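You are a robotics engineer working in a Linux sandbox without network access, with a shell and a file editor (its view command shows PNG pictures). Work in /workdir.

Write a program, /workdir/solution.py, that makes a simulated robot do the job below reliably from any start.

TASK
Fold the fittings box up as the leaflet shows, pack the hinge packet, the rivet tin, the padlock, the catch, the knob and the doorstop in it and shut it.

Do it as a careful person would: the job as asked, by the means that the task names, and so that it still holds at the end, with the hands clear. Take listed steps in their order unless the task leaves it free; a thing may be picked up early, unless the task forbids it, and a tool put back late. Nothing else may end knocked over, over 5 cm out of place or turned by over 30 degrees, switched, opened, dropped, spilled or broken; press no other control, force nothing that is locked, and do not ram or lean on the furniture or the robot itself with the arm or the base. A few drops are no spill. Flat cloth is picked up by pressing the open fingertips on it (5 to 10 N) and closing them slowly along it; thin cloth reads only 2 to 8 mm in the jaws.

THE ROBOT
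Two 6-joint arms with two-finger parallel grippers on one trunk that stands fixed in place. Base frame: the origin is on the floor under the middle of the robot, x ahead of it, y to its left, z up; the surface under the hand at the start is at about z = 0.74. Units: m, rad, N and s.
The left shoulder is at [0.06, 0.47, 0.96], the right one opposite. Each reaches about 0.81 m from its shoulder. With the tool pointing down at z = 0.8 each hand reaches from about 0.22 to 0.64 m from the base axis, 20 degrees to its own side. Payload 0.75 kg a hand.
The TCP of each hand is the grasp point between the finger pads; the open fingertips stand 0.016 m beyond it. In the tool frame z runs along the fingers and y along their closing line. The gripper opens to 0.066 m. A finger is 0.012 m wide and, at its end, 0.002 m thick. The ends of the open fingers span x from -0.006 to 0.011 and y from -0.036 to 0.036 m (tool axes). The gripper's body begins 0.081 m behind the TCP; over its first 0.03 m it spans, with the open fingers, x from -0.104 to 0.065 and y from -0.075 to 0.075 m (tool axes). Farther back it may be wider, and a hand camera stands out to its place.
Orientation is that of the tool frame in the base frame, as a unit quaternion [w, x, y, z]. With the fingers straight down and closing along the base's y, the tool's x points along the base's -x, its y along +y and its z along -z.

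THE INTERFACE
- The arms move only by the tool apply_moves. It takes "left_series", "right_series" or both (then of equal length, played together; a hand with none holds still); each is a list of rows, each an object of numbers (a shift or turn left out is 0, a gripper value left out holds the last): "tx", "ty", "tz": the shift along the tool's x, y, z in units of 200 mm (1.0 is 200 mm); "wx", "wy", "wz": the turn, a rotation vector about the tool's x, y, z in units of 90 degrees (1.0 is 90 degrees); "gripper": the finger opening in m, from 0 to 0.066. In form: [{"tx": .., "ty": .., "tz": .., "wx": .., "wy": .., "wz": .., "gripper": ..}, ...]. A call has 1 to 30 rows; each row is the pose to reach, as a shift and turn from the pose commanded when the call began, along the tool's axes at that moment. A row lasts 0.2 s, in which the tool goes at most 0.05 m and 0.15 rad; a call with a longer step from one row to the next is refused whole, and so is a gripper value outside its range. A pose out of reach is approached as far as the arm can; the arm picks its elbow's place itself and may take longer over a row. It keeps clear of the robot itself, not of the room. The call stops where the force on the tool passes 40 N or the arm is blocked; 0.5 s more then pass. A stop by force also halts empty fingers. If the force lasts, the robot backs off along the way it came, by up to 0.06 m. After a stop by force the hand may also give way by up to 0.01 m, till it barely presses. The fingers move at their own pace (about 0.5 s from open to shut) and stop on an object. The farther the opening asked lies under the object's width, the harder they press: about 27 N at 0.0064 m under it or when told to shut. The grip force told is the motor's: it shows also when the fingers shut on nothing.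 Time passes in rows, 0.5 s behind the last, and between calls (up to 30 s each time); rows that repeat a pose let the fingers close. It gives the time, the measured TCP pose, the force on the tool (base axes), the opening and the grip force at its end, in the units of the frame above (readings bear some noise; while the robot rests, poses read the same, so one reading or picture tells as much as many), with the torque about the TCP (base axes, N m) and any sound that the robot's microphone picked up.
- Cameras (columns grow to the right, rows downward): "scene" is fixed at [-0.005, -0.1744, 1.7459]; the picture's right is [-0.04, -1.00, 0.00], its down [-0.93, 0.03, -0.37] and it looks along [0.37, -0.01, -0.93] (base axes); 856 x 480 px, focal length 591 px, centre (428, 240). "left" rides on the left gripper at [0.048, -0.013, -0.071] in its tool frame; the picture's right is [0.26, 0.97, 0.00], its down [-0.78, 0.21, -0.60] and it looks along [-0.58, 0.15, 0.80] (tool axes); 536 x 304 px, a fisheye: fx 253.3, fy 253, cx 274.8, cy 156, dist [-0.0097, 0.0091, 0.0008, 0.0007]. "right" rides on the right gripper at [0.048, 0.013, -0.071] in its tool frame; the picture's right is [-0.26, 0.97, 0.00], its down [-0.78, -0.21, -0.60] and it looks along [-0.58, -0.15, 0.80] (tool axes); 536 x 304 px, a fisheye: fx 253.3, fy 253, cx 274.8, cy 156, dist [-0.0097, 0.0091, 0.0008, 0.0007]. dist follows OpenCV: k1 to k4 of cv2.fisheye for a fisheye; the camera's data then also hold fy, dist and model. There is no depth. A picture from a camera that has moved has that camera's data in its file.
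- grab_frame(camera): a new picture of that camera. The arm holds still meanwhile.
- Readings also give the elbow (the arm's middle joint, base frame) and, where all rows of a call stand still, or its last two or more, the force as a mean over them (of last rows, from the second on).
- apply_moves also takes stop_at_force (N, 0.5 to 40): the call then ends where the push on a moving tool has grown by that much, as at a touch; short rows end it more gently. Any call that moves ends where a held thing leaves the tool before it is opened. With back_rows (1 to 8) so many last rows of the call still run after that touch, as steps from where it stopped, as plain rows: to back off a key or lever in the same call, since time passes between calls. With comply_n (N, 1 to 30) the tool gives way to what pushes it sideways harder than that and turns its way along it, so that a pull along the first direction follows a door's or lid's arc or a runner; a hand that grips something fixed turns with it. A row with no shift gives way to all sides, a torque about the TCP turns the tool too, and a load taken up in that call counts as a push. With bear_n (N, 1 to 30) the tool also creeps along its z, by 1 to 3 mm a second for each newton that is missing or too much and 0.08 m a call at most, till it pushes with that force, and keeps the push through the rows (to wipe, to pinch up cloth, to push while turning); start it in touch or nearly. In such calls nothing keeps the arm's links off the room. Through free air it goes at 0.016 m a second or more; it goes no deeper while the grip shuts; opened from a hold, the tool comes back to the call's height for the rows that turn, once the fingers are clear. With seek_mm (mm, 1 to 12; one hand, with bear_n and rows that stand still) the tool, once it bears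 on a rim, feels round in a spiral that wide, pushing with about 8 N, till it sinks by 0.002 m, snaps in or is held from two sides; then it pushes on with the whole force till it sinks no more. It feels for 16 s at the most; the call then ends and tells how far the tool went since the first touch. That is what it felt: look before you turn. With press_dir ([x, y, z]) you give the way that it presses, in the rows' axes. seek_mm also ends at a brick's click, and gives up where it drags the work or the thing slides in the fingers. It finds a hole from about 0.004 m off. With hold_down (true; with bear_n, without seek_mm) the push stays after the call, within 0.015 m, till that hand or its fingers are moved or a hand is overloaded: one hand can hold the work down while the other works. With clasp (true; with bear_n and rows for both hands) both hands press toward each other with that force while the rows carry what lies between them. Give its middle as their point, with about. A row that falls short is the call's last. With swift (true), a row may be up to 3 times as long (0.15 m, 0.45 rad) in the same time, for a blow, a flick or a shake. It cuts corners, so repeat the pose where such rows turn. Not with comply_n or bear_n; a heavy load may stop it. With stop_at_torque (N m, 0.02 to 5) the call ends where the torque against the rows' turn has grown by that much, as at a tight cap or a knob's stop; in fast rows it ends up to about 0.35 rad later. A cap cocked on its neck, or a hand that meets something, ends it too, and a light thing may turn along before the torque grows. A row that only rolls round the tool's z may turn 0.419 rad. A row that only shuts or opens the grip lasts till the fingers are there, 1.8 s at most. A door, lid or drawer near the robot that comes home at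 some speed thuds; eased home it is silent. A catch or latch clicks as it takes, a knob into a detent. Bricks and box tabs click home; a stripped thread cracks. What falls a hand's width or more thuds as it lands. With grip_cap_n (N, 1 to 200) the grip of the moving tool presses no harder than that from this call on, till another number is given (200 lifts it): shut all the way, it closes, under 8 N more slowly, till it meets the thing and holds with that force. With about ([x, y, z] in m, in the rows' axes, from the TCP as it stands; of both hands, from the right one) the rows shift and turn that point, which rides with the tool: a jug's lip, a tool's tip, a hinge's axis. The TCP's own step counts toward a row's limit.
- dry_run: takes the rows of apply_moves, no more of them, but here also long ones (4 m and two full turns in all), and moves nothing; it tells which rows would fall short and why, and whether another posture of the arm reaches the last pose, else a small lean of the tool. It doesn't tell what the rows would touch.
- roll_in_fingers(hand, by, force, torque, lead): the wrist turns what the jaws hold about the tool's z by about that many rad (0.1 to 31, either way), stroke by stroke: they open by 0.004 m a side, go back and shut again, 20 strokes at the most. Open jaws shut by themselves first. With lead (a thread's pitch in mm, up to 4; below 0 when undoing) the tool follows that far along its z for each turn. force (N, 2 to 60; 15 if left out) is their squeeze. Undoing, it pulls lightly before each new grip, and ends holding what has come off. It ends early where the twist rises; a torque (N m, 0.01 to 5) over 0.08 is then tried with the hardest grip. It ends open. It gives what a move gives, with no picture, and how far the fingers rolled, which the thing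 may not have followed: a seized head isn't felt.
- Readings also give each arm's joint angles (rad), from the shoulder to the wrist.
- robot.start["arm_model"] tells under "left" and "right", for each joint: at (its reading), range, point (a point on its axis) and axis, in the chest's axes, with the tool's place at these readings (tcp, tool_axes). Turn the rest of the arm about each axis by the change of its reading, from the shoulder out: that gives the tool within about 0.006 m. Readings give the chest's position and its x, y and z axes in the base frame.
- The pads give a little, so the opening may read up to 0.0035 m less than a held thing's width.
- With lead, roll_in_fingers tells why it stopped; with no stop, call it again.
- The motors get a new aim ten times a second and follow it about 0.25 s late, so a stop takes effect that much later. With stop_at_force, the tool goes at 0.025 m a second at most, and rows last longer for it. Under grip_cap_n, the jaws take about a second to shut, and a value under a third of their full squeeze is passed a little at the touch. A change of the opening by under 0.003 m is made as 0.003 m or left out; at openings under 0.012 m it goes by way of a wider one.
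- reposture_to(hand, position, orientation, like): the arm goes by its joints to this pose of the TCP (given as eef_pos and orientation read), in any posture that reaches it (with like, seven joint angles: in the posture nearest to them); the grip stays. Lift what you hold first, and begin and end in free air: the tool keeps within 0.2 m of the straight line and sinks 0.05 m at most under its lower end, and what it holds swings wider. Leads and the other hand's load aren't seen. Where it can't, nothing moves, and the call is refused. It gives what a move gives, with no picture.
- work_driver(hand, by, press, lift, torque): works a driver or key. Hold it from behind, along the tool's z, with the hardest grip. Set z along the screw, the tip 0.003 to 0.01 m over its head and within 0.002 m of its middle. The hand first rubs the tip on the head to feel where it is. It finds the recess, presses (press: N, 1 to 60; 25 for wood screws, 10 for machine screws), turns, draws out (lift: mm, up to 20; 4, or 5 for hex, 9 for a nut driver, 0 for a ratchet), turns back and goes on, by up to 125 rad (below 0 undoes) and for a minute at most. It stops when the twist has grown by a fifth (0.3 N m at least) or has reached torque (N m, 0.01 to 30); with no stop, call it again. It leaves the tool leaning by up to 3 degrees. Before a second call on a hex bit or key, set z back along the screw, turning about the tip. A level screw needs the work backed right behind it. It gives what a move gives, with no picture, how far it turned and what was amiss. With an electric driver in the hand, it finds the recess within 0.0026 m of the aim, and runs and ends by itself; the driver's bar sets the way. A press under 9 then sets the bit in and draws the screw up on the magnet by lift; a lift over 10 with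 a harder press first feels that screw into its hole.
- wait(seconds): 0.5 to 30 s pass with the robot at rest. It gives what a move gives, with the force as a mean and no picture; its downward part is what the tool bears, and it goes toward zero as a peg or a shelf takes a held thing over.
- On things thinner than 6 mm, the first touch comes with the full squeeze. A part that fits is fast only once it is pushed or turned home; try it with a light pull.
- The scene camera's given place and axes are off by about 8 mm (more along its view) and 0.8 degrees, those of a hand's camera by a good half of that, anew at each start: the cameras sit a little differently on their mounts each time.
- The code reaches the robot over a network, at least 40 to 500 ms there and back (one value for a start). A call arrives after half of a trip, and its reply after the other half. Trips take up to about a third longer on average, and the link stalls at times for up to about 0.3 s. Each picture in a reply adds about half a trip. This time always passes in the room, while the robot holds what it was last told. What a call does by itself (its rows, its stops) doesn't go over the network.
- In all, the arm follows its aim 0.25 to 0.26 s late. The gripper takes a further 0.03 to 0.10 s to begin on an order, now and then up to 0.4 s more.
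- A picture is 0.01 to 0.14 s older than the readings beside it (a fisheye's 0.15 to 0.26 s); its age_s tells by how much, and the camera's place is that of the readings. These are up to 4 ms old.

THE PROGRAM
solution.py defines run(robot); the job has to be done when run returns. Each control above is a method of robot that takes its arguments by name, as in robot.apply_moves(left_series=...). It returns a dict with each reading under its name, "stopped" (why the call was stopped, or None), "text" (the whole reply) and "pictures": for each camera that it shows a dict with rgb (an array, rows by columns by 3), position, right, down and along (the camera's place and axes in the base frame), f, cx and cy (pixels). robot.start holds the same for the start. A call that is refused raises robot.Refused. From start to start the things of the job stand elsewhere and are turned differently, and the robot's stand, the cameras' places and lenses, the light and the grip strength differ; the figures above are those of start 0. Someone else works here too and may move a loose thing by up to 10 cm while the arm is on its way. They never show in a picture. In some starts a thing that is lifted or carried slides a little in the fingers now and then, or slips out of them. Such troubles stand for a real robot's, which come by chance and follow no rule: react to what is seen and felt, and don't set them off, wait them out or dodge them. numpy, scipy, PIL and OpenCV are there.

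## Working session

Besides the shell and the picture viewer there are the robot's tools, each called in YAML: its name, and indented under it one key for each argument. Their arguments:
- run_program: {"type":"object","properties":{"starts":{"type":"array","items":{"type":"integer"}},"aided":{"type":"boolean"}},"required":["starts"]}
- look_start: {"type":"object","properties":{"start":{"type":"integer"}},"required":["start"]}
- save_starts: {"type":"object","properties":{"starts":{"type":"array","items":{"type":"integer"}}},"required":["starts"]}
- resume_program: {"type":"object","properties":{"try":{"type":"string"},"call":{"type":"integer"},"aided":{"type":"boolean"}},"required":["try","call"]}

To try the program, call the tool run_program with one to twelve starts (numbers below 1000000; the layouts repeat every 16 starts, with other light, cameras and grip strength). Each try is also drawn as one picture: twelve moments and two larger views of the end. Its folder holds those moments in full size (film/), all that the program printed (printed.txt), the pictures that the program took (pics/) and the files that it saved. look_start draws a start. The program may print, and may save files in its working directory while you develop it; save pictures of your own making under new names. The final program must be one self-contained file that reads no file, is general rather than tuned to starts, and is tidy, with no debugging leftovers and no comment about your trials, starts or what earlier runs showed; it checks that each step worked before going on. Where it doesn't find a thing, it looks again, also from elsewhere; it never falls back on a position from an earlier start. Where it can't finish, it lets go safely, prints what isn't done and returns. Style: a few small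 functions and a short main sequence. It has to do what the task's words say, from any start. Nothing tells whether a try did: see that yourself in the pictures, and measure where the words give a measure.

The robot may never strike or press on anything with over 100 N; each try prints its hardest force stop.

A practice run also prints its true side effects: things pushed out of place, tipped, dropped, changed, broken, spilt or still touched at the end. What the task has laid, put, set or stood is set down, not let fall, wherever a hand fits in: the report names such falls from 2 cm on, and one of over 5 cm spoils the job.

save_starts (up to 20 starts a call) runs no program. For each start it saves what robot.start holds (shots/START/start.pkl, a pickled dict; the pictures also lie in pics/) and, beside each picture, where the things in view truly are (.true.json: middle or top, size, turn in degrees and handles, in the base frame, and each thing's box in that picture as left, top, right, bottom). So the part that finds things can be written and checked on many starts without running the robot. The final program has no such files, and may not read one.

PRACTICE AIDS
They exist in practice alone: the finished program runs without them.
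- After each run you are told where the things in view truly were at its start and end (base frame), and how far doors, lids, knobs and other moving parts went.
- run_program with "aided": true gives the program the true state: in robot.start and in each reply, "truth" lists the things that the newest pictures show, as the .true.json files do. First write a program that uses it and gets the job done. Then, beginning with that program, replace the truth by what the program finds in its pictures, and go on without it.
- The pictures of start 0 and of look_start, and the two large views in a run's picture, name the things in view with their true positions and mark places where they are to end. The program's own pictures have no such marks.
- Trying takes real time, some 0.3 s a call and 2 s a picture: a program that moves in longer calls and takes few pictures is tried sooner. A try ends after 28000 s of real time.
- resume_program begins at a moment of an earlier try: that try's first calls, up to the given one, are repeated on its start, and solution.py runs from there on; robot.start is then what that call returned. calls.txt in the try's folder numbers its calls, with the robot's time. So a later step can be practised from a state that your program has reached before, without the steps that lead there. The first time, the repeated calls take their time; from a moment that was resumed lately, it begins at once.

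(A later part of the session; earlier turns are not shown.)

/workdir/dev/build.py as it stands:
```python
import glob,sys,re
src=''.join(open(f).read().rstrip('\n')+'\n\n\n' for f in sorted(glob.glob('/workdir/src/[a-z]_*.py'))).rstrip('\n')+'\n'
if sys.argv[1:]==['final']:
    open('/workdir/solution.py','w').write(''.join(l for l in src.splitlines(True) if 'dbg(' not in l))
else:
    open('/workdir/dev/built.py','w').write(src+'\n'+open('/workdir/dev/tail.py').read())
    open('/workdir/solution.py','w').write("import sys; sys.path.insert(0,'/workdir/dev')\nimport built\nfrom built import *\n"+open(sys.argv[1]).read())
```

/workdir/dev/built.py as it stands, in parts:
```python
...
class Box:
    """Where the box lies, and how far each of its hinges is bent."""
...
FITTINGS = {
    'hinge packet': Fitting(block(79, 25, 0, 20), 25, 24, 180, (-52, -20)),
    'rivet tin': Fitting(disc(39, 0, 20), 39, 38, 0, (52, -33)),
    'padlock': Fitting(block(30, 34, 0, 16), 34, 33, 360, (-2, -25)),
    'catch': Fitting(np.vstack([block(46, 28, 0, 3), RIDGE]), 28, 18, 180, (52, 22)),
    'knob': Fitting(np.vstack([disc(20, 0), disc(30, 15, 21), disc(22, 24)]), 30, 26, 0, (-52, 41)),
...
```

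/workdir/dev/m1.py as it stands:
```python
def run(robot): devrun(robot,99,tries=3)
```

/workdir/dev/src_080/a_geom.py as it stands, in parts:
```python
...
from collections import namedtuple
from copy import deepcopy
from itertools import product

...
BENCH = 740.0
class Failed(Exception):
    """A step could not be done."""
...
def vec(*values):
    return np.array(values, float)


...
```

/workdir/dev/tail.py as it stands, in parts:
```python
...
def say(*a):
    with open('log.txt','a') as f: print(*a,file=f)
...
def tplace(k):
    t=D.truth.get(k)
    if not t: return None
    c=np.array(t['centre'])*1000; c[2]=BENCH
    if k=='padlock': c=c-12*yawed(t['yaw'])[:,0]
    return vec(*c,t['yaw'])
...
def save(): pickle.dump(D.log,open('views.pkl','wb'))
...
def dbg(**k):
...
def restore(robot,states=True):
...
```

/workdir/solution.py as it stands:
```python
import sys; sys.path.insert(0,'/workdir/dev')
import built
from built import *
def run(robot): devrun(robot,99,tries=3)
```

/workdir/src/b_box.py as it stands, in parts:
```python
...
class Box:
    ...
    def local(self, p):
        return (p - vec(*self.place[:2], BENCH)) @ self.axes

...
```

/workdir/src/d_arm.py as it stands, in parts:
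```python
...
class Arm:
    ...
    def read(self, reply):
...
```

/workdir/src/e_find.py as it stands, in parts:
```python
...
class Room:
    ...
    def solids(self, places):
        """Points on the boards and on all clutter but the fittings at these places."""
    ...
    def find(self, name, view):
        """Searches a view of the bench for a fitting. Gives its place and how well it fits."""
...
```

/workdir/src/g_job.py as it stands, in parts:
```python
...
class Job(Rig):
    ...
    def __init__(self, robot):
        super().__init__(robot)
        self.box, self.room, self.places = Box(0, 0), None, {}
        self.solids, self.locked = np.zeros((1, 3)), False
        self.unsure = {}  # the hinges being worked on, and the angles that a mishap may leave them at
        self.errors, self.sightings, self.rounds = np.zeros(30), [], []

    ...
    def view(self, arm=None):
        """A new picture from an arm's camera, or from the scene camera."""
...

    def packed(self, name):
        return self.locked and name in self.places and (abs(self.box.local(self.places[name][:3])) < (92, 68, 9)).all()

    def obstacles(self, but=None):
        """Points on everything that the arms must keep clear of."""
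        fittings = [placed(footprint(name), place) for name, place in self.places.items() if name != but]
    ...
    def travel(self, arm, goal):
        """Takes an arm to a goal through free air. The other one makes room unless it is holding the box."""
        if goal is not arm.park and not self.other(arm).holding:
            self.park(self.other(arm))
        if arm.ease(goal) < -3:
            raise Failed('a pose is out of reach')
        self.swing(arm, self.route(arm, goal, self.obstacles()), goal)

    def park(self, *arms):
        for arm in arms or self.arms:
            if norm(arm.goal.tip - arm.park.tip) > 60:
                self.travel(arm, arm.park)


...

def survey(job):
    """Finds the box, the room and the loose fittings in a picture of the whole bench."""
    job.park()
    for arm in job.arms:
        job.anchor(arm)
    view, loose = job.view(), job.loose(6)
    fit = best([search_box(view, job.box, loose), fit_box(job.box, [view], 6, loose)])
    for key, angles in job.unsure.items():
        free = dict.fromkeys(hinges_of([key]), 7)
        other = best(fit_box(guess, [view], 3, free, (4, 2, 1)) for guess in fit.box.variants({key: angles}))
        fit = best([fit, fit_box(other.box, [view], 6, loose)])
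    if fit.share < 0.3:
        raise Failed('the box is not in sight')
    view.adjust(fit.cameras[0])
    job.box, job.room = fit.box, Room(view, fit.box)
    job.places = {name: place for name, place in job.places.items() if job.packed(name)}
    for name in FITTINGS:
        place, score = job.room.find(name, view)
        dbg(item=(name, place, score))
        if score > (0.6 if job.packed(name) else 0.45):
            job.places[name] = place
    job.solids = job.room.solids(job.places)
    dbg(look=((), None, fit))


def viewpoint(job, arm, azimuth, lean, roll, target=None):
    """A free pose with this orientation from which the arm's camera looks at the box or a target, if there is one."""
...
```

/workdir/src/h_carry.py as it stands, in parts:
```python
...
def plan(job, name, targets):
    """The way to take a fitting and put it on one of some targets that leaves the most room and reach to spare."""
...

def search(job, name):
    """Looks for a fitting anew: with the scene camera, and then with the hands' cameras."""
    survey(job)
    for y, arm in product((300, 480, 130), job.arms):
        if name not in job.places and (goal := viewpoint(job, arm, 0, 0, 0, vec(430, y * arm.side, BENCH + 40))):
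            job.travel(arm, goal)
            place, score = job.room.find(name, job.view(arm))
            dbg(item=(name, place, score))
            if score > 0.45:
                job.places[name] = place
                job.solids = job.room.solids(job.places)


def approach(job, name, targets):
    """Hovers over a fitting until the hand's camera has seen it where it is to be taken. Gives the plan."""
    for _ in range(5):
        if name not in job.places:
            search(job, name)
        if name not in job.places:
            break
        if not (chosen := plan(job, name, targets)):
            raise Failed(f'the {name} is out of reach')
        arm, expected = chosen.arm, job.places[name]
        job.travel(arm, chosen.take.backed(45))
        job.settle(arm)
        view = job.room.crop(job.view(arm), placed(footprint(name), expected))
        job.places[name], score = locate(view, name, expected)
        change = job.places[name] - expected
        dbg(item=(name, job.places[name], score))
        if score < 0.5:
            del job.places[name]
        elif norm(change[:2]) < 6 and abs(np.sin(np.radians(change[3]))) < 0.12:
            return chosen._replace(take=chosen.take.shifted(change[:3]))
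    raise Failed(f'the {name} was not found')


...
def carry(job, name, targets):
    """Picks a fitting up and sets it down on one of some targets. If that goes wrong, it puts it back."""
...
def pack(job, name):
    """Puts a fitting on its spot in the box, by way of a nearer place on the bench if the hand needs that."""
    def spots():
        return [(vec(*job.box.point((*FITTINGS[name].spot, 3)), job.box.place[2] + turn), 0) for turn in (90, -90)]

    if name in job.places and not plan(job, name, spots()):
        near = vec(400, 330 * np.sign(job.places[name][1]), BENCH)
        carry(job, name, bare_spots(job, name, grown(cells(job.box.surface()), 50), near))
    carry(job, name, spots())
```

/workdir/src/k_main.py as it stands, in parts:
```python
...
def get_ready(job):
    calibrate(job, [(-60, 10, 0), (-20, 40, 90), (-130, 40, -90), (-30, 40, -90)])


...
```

```bash
cd /workdir && python3 - <<'EOF'
def sub(f,a,b,n=1):
    s=open(f).read(); assert s.count(a)==n,(f,a,s.count(a)); open(f,'w').write(s.replace(a,b))
G='src/g_job.py'
sub(G,"self.box, self.room, self.places = Box(0, 0), None, {}","self.box, self.room, self.places, self.stowed = Box(0, 0), None, {}, set()")
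sub(G,'''    for name in FITTINGS:
        place, score = job.room.find(name, view)
        dbg(item=(name, place, score))
        if score > (0.6 if job.packed(name) else 0.45):
''','''    for name in FITTINGS.keys() - job.stowed:
        place, score = job.room.find(name, view)
        dbg(item=(name, place, score))
        if score > (0.6 if job.packed(name) else 0.4):
''')
sub(G,"job.places.items() if job.packed(name)}","job.places.items() if job.packed(name)}")
sub(G,'''    def packed(self, name):
        return self.locked and name in self.places and (abs(self.box.local(self.places[name][:3])) < (92, 68, 9)).all()
''','''    def packed(self, name):
        """Whether a fitting has been set down in the box, or has slipped out of the fingers into it."""
        place = self.box.local(self.places.get(name, np.zeros(4))[:3])
        return name in self.stowed or self.locked and (abs(place[:2]) < (92, 68)).all()
''')
H='src/h_carry.py'
sub(H,"    carry(job, name, spots())\n","    carry(job, name, spots())\n    job.stowed.add(name)\n")
s=open(H).read(); i,j=s.index('def search(job'),s.index("        if not (chosen := plan(job, name, targets)):")
s=s[:i]+'''def sweep(job, name):
    """Looks for a fitting with the hands' cameras."""
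    least = 0.45
    for arm, y in product(job.arms, (130, 300, 470)):
        if least < 0.7 and (goal := viewpoint(job, arm, 0, 0, 0, vec(430, y * arm.side, BENCH + 40))):
            job.travel(arm, goal)
            place, score = job.room.find(name, job.view(arm))
            dbg(item=(name, place, score))
            if score > least:
                job.places[name], least = place, score
    job.solids = job.room.solids(job.places)


def approach(job, name, targets):
    """Hovers over a fitting until the hand's camera has seen it where it is to be taken. Gives the plan."""
    searches = 0
    for _ in range(8):
        if name not in job.places:
            sweep(job, name) if searches % 2 else survey(job)
            searches += 1
            continue
'''+s[j:]
s=s.replace('''            sweep(job, name) if searches % 2 else survey(job)
            searches += 1
''','''            next(searches)()
''').replace("    searches = 0\n","    searches = cycle((lambda: survey(job), lambda: sweep(job, name)))\n")
open(H,'w').write(s)
sub('src/a_geom.py',"from copy import deepcopy\nfrom itertools import product","from itertools import cycle, product")
sub('src/k_main.py','''    survey(job)
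    if not all(map(job.packed, FITTINGS)):
        raise Failed('a fitting is still outside the box')
''','')
EOF
grep -n deepcopy src/*.py dev/tail.py
cat > dev/m2.py <<'EOF'
def run(robot):
    job,_=restore(robot)
    try:
        get_ready(job)
        for arm, y in product(job.arms, (130, 300, 470)):
            goal = viewpoint(job, arm, 0, 0, 0, vec(430, y * arm.side, BENCH + 40))
            say(arm.name,y,goal and goal.tip)
            if goal:
                job.travel(arm, goal); v=job.view(arm); out=[]
                for name in FITTINGS:
                    p,s=job.room.find(name,v); out.append('%s %.2f %s'%(name[:4],s,None if p is None else int(norm(p[:2]-tplace(name)[:2]))))
                say('   ',*out)
        job.park()
    finally: save()
EOF
python3 dev/build.py dev/m2.py
```

```text
(no output)
```

run_program:
  starts: [13,14,12,15]
  aided: true

```text
start 13: the program ran to its end; ended at 103 s after 42 calls; force stops 0; side effects: none; picture: runs/081_start13/film.png
truly, at the start (base frame, m): fittings box middle [0.465, 0.047, 0.741], turned 154.0 degrees; hinge packet middle [0.313, -0.274, 0.75], turned 65.0 degrees; fittings box inside top [0.464, 0.046, 0.743], turned 154.0 degrees; rivet tin middle [0.401, -0.31, 0.75], turned -42.0 degrees; padlock middle [0.566, -0.293, 0.748], turned 99.0 degrees; catch middle [0.581, 0.265, 0.748], turned 164.0 degrees; knob middle [0.407, 0.276, 0.752], turned -38.0 degrees; doorstop middle [0.377, 0.337, 0.751], turned -168.0 degrees; fittings box lid middle [0.38, -0.128, 0.741], turned to 0.0 degrees (shut 90.0, open 0.0); fittings box right lid wing middle [0.278, -0.082, 0.741], turned to 0.0 degrees (shut 90.0, open 0.0); fittings box lid flap middle [0.341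, -0.209, 0.741], turned to 0.0 degrees (shut 90.0, open 0.0); fittings box back wall middle [0.421, -0.043, 0.741], turned to -0.0 degrees (shut 90.0, open 0.0); fittings box right back ear middle [0.312, 0.011, 0.741], turned to 0.0 degrees (shut 90.0, open 0.0); fittings box right side middle [0.354, 0.1, 0.741], turned to 0.0 degrees (shut 90.0, open 0.0); fittings box left lid wing middle [0.479, -0.179, 0.741], turned to 0.0 degrees (shut 90.0, open 0.0); fittings box right front ear middle [0.398, 0.19, 0.741], turned to -0.0 degrees (shut 90.0, open 0.0)
truly, at the end (base frame, m): fittings box middle [0.465, 0.047, 0.741], turned 154.0 degrees; hinge packet middle [0.313, -0.274, 0.75], turned 65.0 degrees; fittings box inside top [0.464, 0.046, 0.743], turned 154.0 degrees; rivet tin middle [0.401, -0.31, 0.75], turned -42.0 degrees; padlock middle [0.566, -0.293, 0.748], turned 99.0 degrees; catch middle [0.581, 0.265, 0.748], turned 164.0 degrees; knob middle [0.407, 0.276, 0.752], turned -38.0 degrees; doorstop middle [0.377, 0.337, 0.751], turned -168.0 degrees; electrode cap middle [0.351, 0.645, 0.752], turned -90.0 degrees; water tube middle [0.363, 0.735, 0.783], turned -90.0 degrees; blue hose tail middle [0.363, 0.425, 0.773], turned -90.0 degrees; red hose tail middle [0.439, 0.425, 0.773], turned -90.0 degrees; die spring middle [0.326, -0.882, 0.762], turned -90.0 degrees; die spring middle [0.406, -0.882, 0.762], turned -90.0 degrees; flat hinge middle [0.331, 0.935, 0.759], turned -90.0 degrees; leaflet middle [0.69, 0.58, 0.873], turned -90.0 degrees
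truly, parts that move: fittings box lid turns from 90 (shut) to 0 (open) degrees: 0 at the start, 0 to 0 on the way, 0 at the end; fittings box right lid wing turns from 90 (shut) to 0 (open) degrees: 0 at the start, 0 to 0 on the way, 0 at the end; fittings box lid flap turns from 90 (shut) to 0 (open) degrees: 0 at the start, 0 to 0 on the way, 0 at the end; fittings box back wall turns from 90 (shut) to 0 (open) degrees: -0 at the start, -0 to -0 on the way, -0 at the end; fittings box right back ear turns from 90 (shut) to 0 (open) degrees: 0 at the start, 0 to 0 on the way, 0 at the end; fittings box right side turns from 90 (shut) to 0 (open) degrees: 0 at the start, 0 to 0 on the way, 0 at the end; fittings box left lid wing turns from 90 (shut) to 0 (open) degrees: 0 at the start, 0 to 0 on the way, 0 at the end; fittings box right front ear turns from 90 (shut) to 0 (open) degrees: -0 at the start, -0 to -0 on the way, -0 at the end

start 14: the program ran to its end; ended at 100 s after 43 calls; force stops 0; side effects: none; picture: runs/081_start14/film.png
truly, at the start (base frame, m): fittings box middle [0.395, 0.195, 0.741], turned 176.0 degrees; hinge packet middle [0.345, -0.236, 0.75], turned 68.0 degrees; fittings box inside top [0.394, 0.194, 0.743], turned 176.0 degrees; rivet tin middle [0.484, -0.2, 0.75], turned 120.0 degrees; padlock middle [0.596, -0.213, 0.748], turned 25.0 degrees; catch middle [0.484, 0.433, 0.748], turned 68.0 degrees; knob middle [0.593, 0.377, 0.752], turned 85.0 degrees; doorstop middle [0.396, 0.446, 0.751], turned -69.0 degrees; fittings box lid middle [0.383, 0.002, 0.741], turned to 0.0 degrees (shut 90.0, open 0.0); fittings box lid flap middle [0.377, -0.088, 0.741], turned to 0.0 degrees (shut 90.0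, open 0.0); fittings box right lid wing middle [0.271, 0.005, 0.741], turned to 0.0 degrees (shut 90.0, open 0.0); fittings box back wall middle [0.388, 0.096, 0.741], turned to -0.0 degrees (shut 90.0, open 0.0); fittings box left lid wing middle [0.494, -0.008, 0.741], turned to 0.0 degrees (shut 90.0, open 0.0); fittings box right back ear middle [0.267, 0.104, 0.741], turned to 0.0 degrees (shut 90.0, open 0.0); fittings box front wall middle [0.401, 0.295, 0.741], turned to -0.0 degrees (shut 90.0, open 0.0); fittings box wall top middle [0.402, 0.324, 0.741], turned to -0.0 degrees (shut 90.0, open 0.0)
truly, at the end (base frame, m): fittings box middle [0.395, 0.195, 0.741], turned 176.0 degrees; hinge packet middle [0.345, -0.236, 0.75], turned 68.0 degrees; fittings box inside top [0.394, 0.194, 0.743], turned 176.0 degrees; rivet tin middle [0.484, -0.2, 0.75], turned 120.0 degrees; padlock middle [0.596, -0.213, 0.748], turned 25.0 degrees; catch middle [0.484, 0.433, 0.748], turned 68.0 degrees; knob middle [0.593, 0.377, 0.752], turned 85.0 degrees; doorstop middle [0.396, 0.446, 0.751], turned -69.0 degrees; blue hose tail middle [0.313, 0.525, 0.773], turned -90.0 degrees; red hose tail middle [0.389, 0.525, 0.773], turned -90.0 degrees; electrode cap middle [0.301, 0.745, 0.752], turned -90.0 degrees; die spring middle [0.276, -0.782, 0.762], turned -90.0 degrees; die spring middle [0.356, -0.782, 0.762], turned -90.0 degrees; water tube middle [0.313, 0.835, 0.783], turned -90.0 degrees; leaflet middle [0.64, 0.68, 0.873], turned -90.0 degrees; fittings box inner wall middle [0.404, 0.352, 0.741], turned to -0.0 degrees (shut 90.0, open 0.0)
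truly, parts that move: fittings box lid turns from 90 (shut) to 0 (open) degrees: 0 at the start, 0 to 0 on the way, 0 at the end; fittings box lid flap turns from 90 (shut) to 0 (open) degrees: 0 at the start, 0 to 0 on the way, 0 at the end; fittings box right lid wing turns from 90 (shut) to 0 (open) degrees: 0 at the start, 0 to 0 on the way, 0 at the end; fittings box back wall turns from 90 (shut) to 0 (open) degrees: -0 at the start, -0 to -0 on the way, -0 at the end; fittings box left lid wing turns from 90 (shut) to 0 (open) degrees: 0 at the start, 0 to 0 on the way, 0 at the end; fittings box right back ear turns from 90 (shut) to 0 (open) degrees: 0 at the start, 0 to 0 on the way, 0 at the end; fittings box front wall turns from 90 (shut) to 0 (open) degrees: -0 at the start, -0 to -0 on the way, -0 at the end; fittings box wall top turns from 90 (shut) to 0 (open) degrees: -0 at the start, -0 to -0 on the way, -0 at the end

start 12: the program ran to its end; ended at 94 s after 42 calls; force stops 0; side effects: none; picture: runs/081_start12/film.png
truly, at the start (base frame, m): fittings box middle [0.399, 0.006, 0.741], turned 169.0 degrees; hinge packet middle [0.448, -0.398, 0.75], turned -76.0 degrees; fittings box inside top [0.399, 0.005, 0.743], turned 169.0 degrees; rivet tin middle [0.715, -0.375, 0.75], turned -101.0 degrees; padlock middle [0.585, -0.269, 0.748], turned 14.0 degrees; catch middle [0.366, 0.314, 0.748], turned 40.0 degrees; knob middle [0.444, 0.296, 0.752], turned -21.0 degrees; doorstop middle [0.301, 0.262, 0.751], turned 74.0 degrees; die spring middle [0.326, -0.882, 0.762], turned -90.0 degrees; die spring middle [0.406, -0.882, 0.762], turned -90.0 degrees; fittings box right front ear middle [0.298, 0.127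, 0.741], turned to -0.0 degrees (shut 90.0, open 0.0); fittings box right side middle [0.279, 0.029, 0.741], turned to 0.0 degrees (shut 90.0, open 0.0); fittings box front wall middle [0.418, 0.105, 0.741], turned to -0.0 degrees (shut 90.0, open 0.0); fittings box wall top middle [0.423, 0.133, 0.741], turned to -0.0 degrees (shut 90.0, open 0.0); fittings box right back ear middle [0.261, -0.069, 0.741], turned to 0.0 degrees (shut 90.0, open 0.0); fittings box inner wall middle [0.428, 0.161, 0.741], turned to -0.0 degrees (shut 90.0, open 0.0)
truly, at the end (base frame, m): fittings box middle [0.399, 0.006, 0.741], turned 169.0 degrees; hinge packet middle [0.448, -0.398, 0.75], turned -76.0 degrees; fittings box inside top [0.399, 0.005, 0.743], turned 169.0 degrees; rivet tin middle [0.715, -0.375, 0.75], turned -101.0 degrees; padlock middle [0.585, -0.269, 0.748], turned 14.0 degrees; catch middle [0.366, 0.314, 0.748], turned 40.0 degrees; knob middle [0.444, 0.296, 0.752], turned -21.0 degrees; doorstop middle [0.301, 0.262, 0.751], turned 74.0 degrees; water tube middle [0.363, 0.735, 0.783], turned -90.0 degrees; electrode cap middle [0.351, 0.645, 0.752], turned -90.0 degrees; blue hose tail middle [0.363, 0.425, 0.773], turned -90.0 degrees; red hose tail middle [0.439, 0.425, 0.773], turned -90.0 degrees; die spring middle [0.326, -0.882, 0.762], turned -90.0 degrees; die spring middle [0.406, -0.882, 0.762], turned -90.0 degrees; flat hinge middle [0.331, 0.935, 0.759], turned -90.0 degrees; tabbed flap middle [0.201, 0.935, 0.764], turned -90.0 degrees
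truly, parts that move: fittings box right front ear turns from 90 (shut) to 0 (open) degrees: -0 at the start, -0 to -0 on the way, -0 at the end; fittings box right side turns from 90 (shut) to 0 (open) degrees: 0 at the start, 0 to 0 on the way, 0 at the end; fittings box front wall turns from 90 (shut) to 0 (open) degrees: -0 at the start, -0 to -0 on the way, -0 at the end; fittings box wall top turns from 90 (shut) to 0 (open) degrees: -0 at the start, -0 to -0 on the way, -0 at the end; fittings box right back ear turns from 90 (shut) to 0 (open) degrees: 0 at the start, 0 to 0 on the way, 0 at the end; fittings box inner wall turns from 90 (shut) to 0 (open) degrees: -0 at the start, -0 to -0 on the way, -0 at the end; fittings box left front ear turns from 90 (shut) to 0 (open) degrees: -0 at the start, -0 to -0 on the way, -0 at the end; fittings box back wall turns from 90 (shut) to 0 (open) degrees: -0 at the start, -0 to -0 on the way, -0 at the end

start 15: the program ran to its end; ended at 96 s after 42 calls; force stops 0; side effects: none; picture: runs/081_start15/film.png
truly, at the start (base frame, m): fittings box middle [0.391, 0.016, 0.741], turned 178.0 degrees; hinge packet middle [0.687, -0.311, 0.75], turned -86.0 degrees; fittings box inside top [0.391, 0.014, 0.743], turned 178.0 degrees; rivet tin middle [0.525, -0.289, 0.75], turned -31.0 degrees; padlock middle [0.457, -0.334, 0.748], turned 78.0 degrees; catch middle [0.437, 0.267, 0.748], turned 96.0 degrees; knob middle [0.385, 0.297, 0.752], turned -76.0 degrees; doorstop middle [0.666, 0.284, 0.751], turned -121.0 degrees; fittings box front wall middle [0.395, 0.115, 0.741], turned to -0.0 degrees (shut 90.0, open 0.0); fittings box wall top middle [0.396, 0.144, 0.741],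 turned to -0.0 degrees (shut 90.0, open 0.0); fittings box right front ear middle [0.273, 0.12, 0.741], turned to -0.0 degrees (shut 90.0, open 0.0); fittings box inner wall middle [0.397, 0.172, 0.741], turned to -0.0 degrees (shut 90.0, open 0.0); die spring middle [0.326, -0.882, 0.762], turned -90.0 degrees; fittings box right side middle [0.269, 0.02, 0.741], turned to 0.0 degrees (shut 90.0, open 0.0); die spring middle [0.406, -0.882, 0.762], turned -90.0 degrees; fittings box left front ear middle [0.517, 0.111, 0.741], turned to -0.0 degrees (shut 90.0, open 0.0)
truly, at the end (base frame, m): fittings box middle [0.391, 0.016, 0.741], turned 178.0 degrees; hinge packet middle [0.687, -0.311, 0.75], turned -86.0 degrees; fittings box inside top [0.391, 0.014, 0.743], turned 178.0 degrees; rivet tin middle [0.525, -0.289, 0.75], turned -31.0 degrees; padlock middle [0.457, -0.334, 0.748], turned 78.0 degrees; catch middle [0.437, 0.267, 0.748], turned 96.0 degrees; knob middle [0.385, 0.297, 0.752], turned -76.0 degrees; doorstop middle [0.666, 0.284, 0.751], turned -121.0 degrees; water tube middle [0.363, 0.735, 0.783], turned -90.0 degrees; electrode cap middle [0.351, 0.645, 0.752], turned -90.0 degrees; blue hose tail middle [0.363, 0.425, 0.773], turned -90.0 degrees; red hose tail middle [0.439, 0.425, 0.773], turned -90.0 degrees; die spring middle [0.326, -0.882, 0.762], turned -90.0 degrees; die spring middle [0.406, -0.882, 0.762], turned -90.0 degrees; flat hinge middle [0.331, 0.935, 0.759], turned -90.0 degrees; leaflet middle [0.69, 0.58, 0.873], turned -90.0 degrees
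truly, parts that move: fittings box front wall turns from 90 (shut) to 0 (open) degrees: -0 at the start, -0 to -0 on the way, -0 at the end; fittings box wall top turns from 90 (shut) to 0 (open) degrees: -0 at the start, -0 to -0 on the way, -0 at the end; fittings box right front ear turns from 90 (shut) to 0 (open) degrees: -0 at the start, -0 to -0 on the way, -0 at the end; fittings box inner wall turns from 90 (shut) to 0 (open) degrees: -0 at the start, -0 to -0 on the way, -0 at the end; fittings box right side turns from 90 (shut) to 0 (open) degrees: 0 at the start, 0 to 0 on the way, 0 at the end; fittings box left front ear turns from 90 (shut) to 0 (open) degrees: -0 at the start, -0 to -0 on the way, -0 at the end; fittings box left side turns from 90 (shut) to 0 (open) degrees: 0 at the start, 0 to 0 on the way, 0 at the end; fittings box right back ear turns from 90 (shut) to 0 (open) degrees: 0 at the start, 0 to 0 on the way, 0 at the end
```

```bash
cd /workdir; for s in 12 13 14 15; do echo "## $s"; grep -v sight runs/081_start$s/log.txt | cut -c1-200; done
```

```text
## 12
5 t8 look S calibrate 0.62 [393  -1 -11] [-6.1 -7.2  0.4]
28 t67 look S calibrate 0.62 [395   5 -11] [-3.7 -1.1  0. ]
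left 130 [330. 130. 895.]
    hing 0.28 863 rive 0.16 965 padl 0.00 None catc 0.68 4 knob 0.38 151 door 0.88 2
left 300 [330. 300. 895.]
    hing 0.30 854 rive 0.37 1113 padl 0.00 None catc 0.87 4 knob 0.84 5 door 0.90 3
left 470 [330. 470. 895.]
    hing 0.27 811 rive 0.24 1159 padl 0.04 796 catc 0.88 3 knob 0.63 5 door 0.59 257
right 130 [ 330. -130.  895.]
    hing 0.00 None rive 0.77 11 padl 0.61 11 catc 0.46 569 knob 0.00 None door 0.23 896
right 300 [ 330. -300.  895.]
    hing 0.75 6 rive 0.80 7 padl 0.59 3 catc 0.80 573 knob 0.00 None door 0.00 None
right 470 [ 330. -470.  895.]
    hing 0.00 None rive 0.81 5 padl 0.00 None catc 0.00 None knob 0.00 None door 0.00 None
## 13
5 t11 item padlock [ 555 -302  740  103] 0.46 [-12.9   2.9   0.    4. ]
5 t11 look S calibrate 0.61 [449  49 -25] [-15.8   2.4   0.7]
28 t74 item padlock [ 566 -296  740   89] 0.46 [ -1.9   9.4   0.  -10. ]
28 t74 look S calibrate 0.62 [461  54 -25] [-3.5  7.1  1. ]
left 130 [330. 130. 895.]
    hing 0.30 747 rive 0.00 None padl 0.02 1042 catc 0.83 12 knob 0.49 182 door 0.87 7
left 300 [330. 300. 895.]
    hing 0.29 739 rive 0.00 None padl 0.00 None catc 0.83 12 knob 0.82 10 door 0.91 9
left 470 [330. 470. 895.]
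    hing 0.28 689 rive 0.00 None padl 0.01 831 catc 0.18 399 knob 0.61 11 door 0.82 8
right 130 [ 330. -130.  895.]
    hing 0.76 3 rive 0.78 5 padl 0.68 5 catc 0.43 473 knob 0.00 None door 0.63 155
right 300 [ 330. -300.  895.]
    hing 0.74 4 rive 0.86 7 padl 0.59 9 catc 0.36 467 knob 0.00 None door 0.61 303
right 470 [ 330. -470.  895.]
    hing 0.66 4 rive 0.80 11 padl 0.00 None catc 0.00 None knob 0.00 None door 0.62 473
## 14
5 t10 look S calibrate 0.62 [389 189  -3] [-5.7 -6.5  0.6]
29 t72 look S calibrate 0.62 [394 197  -3] [-0.6  2.2  0.6]
left 130 [330. 130. 895.]
    hing 0.49 829 rive 0.63 2 padl 0.05 856 catc 0.27 194 knob 0.25 271 door 0.84 10
left 300 [330. 300. 895.]
    hing 0.26 794 rive 0.16 730 padl 0.07 862 catc 0.78 17 knob 0.82 7 door 0.86 5
left 470 [330. 470. 895.]
    hing 0.27 755 rive 0.18 718 padl 0.20 879 catc 0.54 10 knob 0.88 9 door 0.90 4
right 130 [ 330. -130.  895.]
    hing 0.75 1 rive 0.83 1 padl 0.59 3 catc 0.43 530 knob 0.00 None door 0.13 726
right 300 [ 330. -300.  895.]
    hing 0.69 2 rive 0.10 344 padl 0.63 9 catc 0.00 None knob 0.00 None door 0.00 None
right 470 [ 330. -470.  895.]
    hing 0.73 4 rive 0.00 None padl 0.00 None catc 0.00 None knob 0.00 None door 0.00 None
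## 15
5 t8 look S calibrate 0.63 [379  11  -2] [-11.9  -5.2   0. ]
28 t69 look S calibrate 0.63 [385  18  -2] [-6.2  1.9  0.1]
left 130 [330. 130. 895.]
    hing 0.29 842 rive 0.00 None padl 0.01 988 catc 0.28 192 knob 0.79 8 door 0.67 7
left 300 [330. 300. 895.]
    hing 0.29 828 rive 0.16 927 padl 0.00 None catc 0.82 6 knob 0.79 8 door 0.71 6
left 470 [330. 470. 895.]
    hing 0.25 786 rive 0.00 None padl 0.05 868 catc 0.75 4 knob 0.62 7 door 0.54 228
right 130 [ 330. -130.  895.]
    hing 0.76 1 rive 0.27 326 padl 0.00 None catc 0.19 551 knob 0.00 None door 0.25 790
right 300 [ 330. -300.  895.]
    hing 0.75 2 rive 0.76 3 padl 0.68 1 catc 0.10 592 knob 0.00 None door 0.12 565
right 470 [ 330. -470.  895.]
    hing 0.00 None rive 0.00 None padl 0.00 None catc 0.00 None knob 0.00 None door 0.00 None
```

```bash
cd /workdir && echo "def run(robot): devrun(robot,99,tries=4)" > dev/m1.py && python3 dev/build.py dev/m1.py && python3 -m pyflakes dev/built.py 2>/dev/null | head
```

```text
(no output)
```

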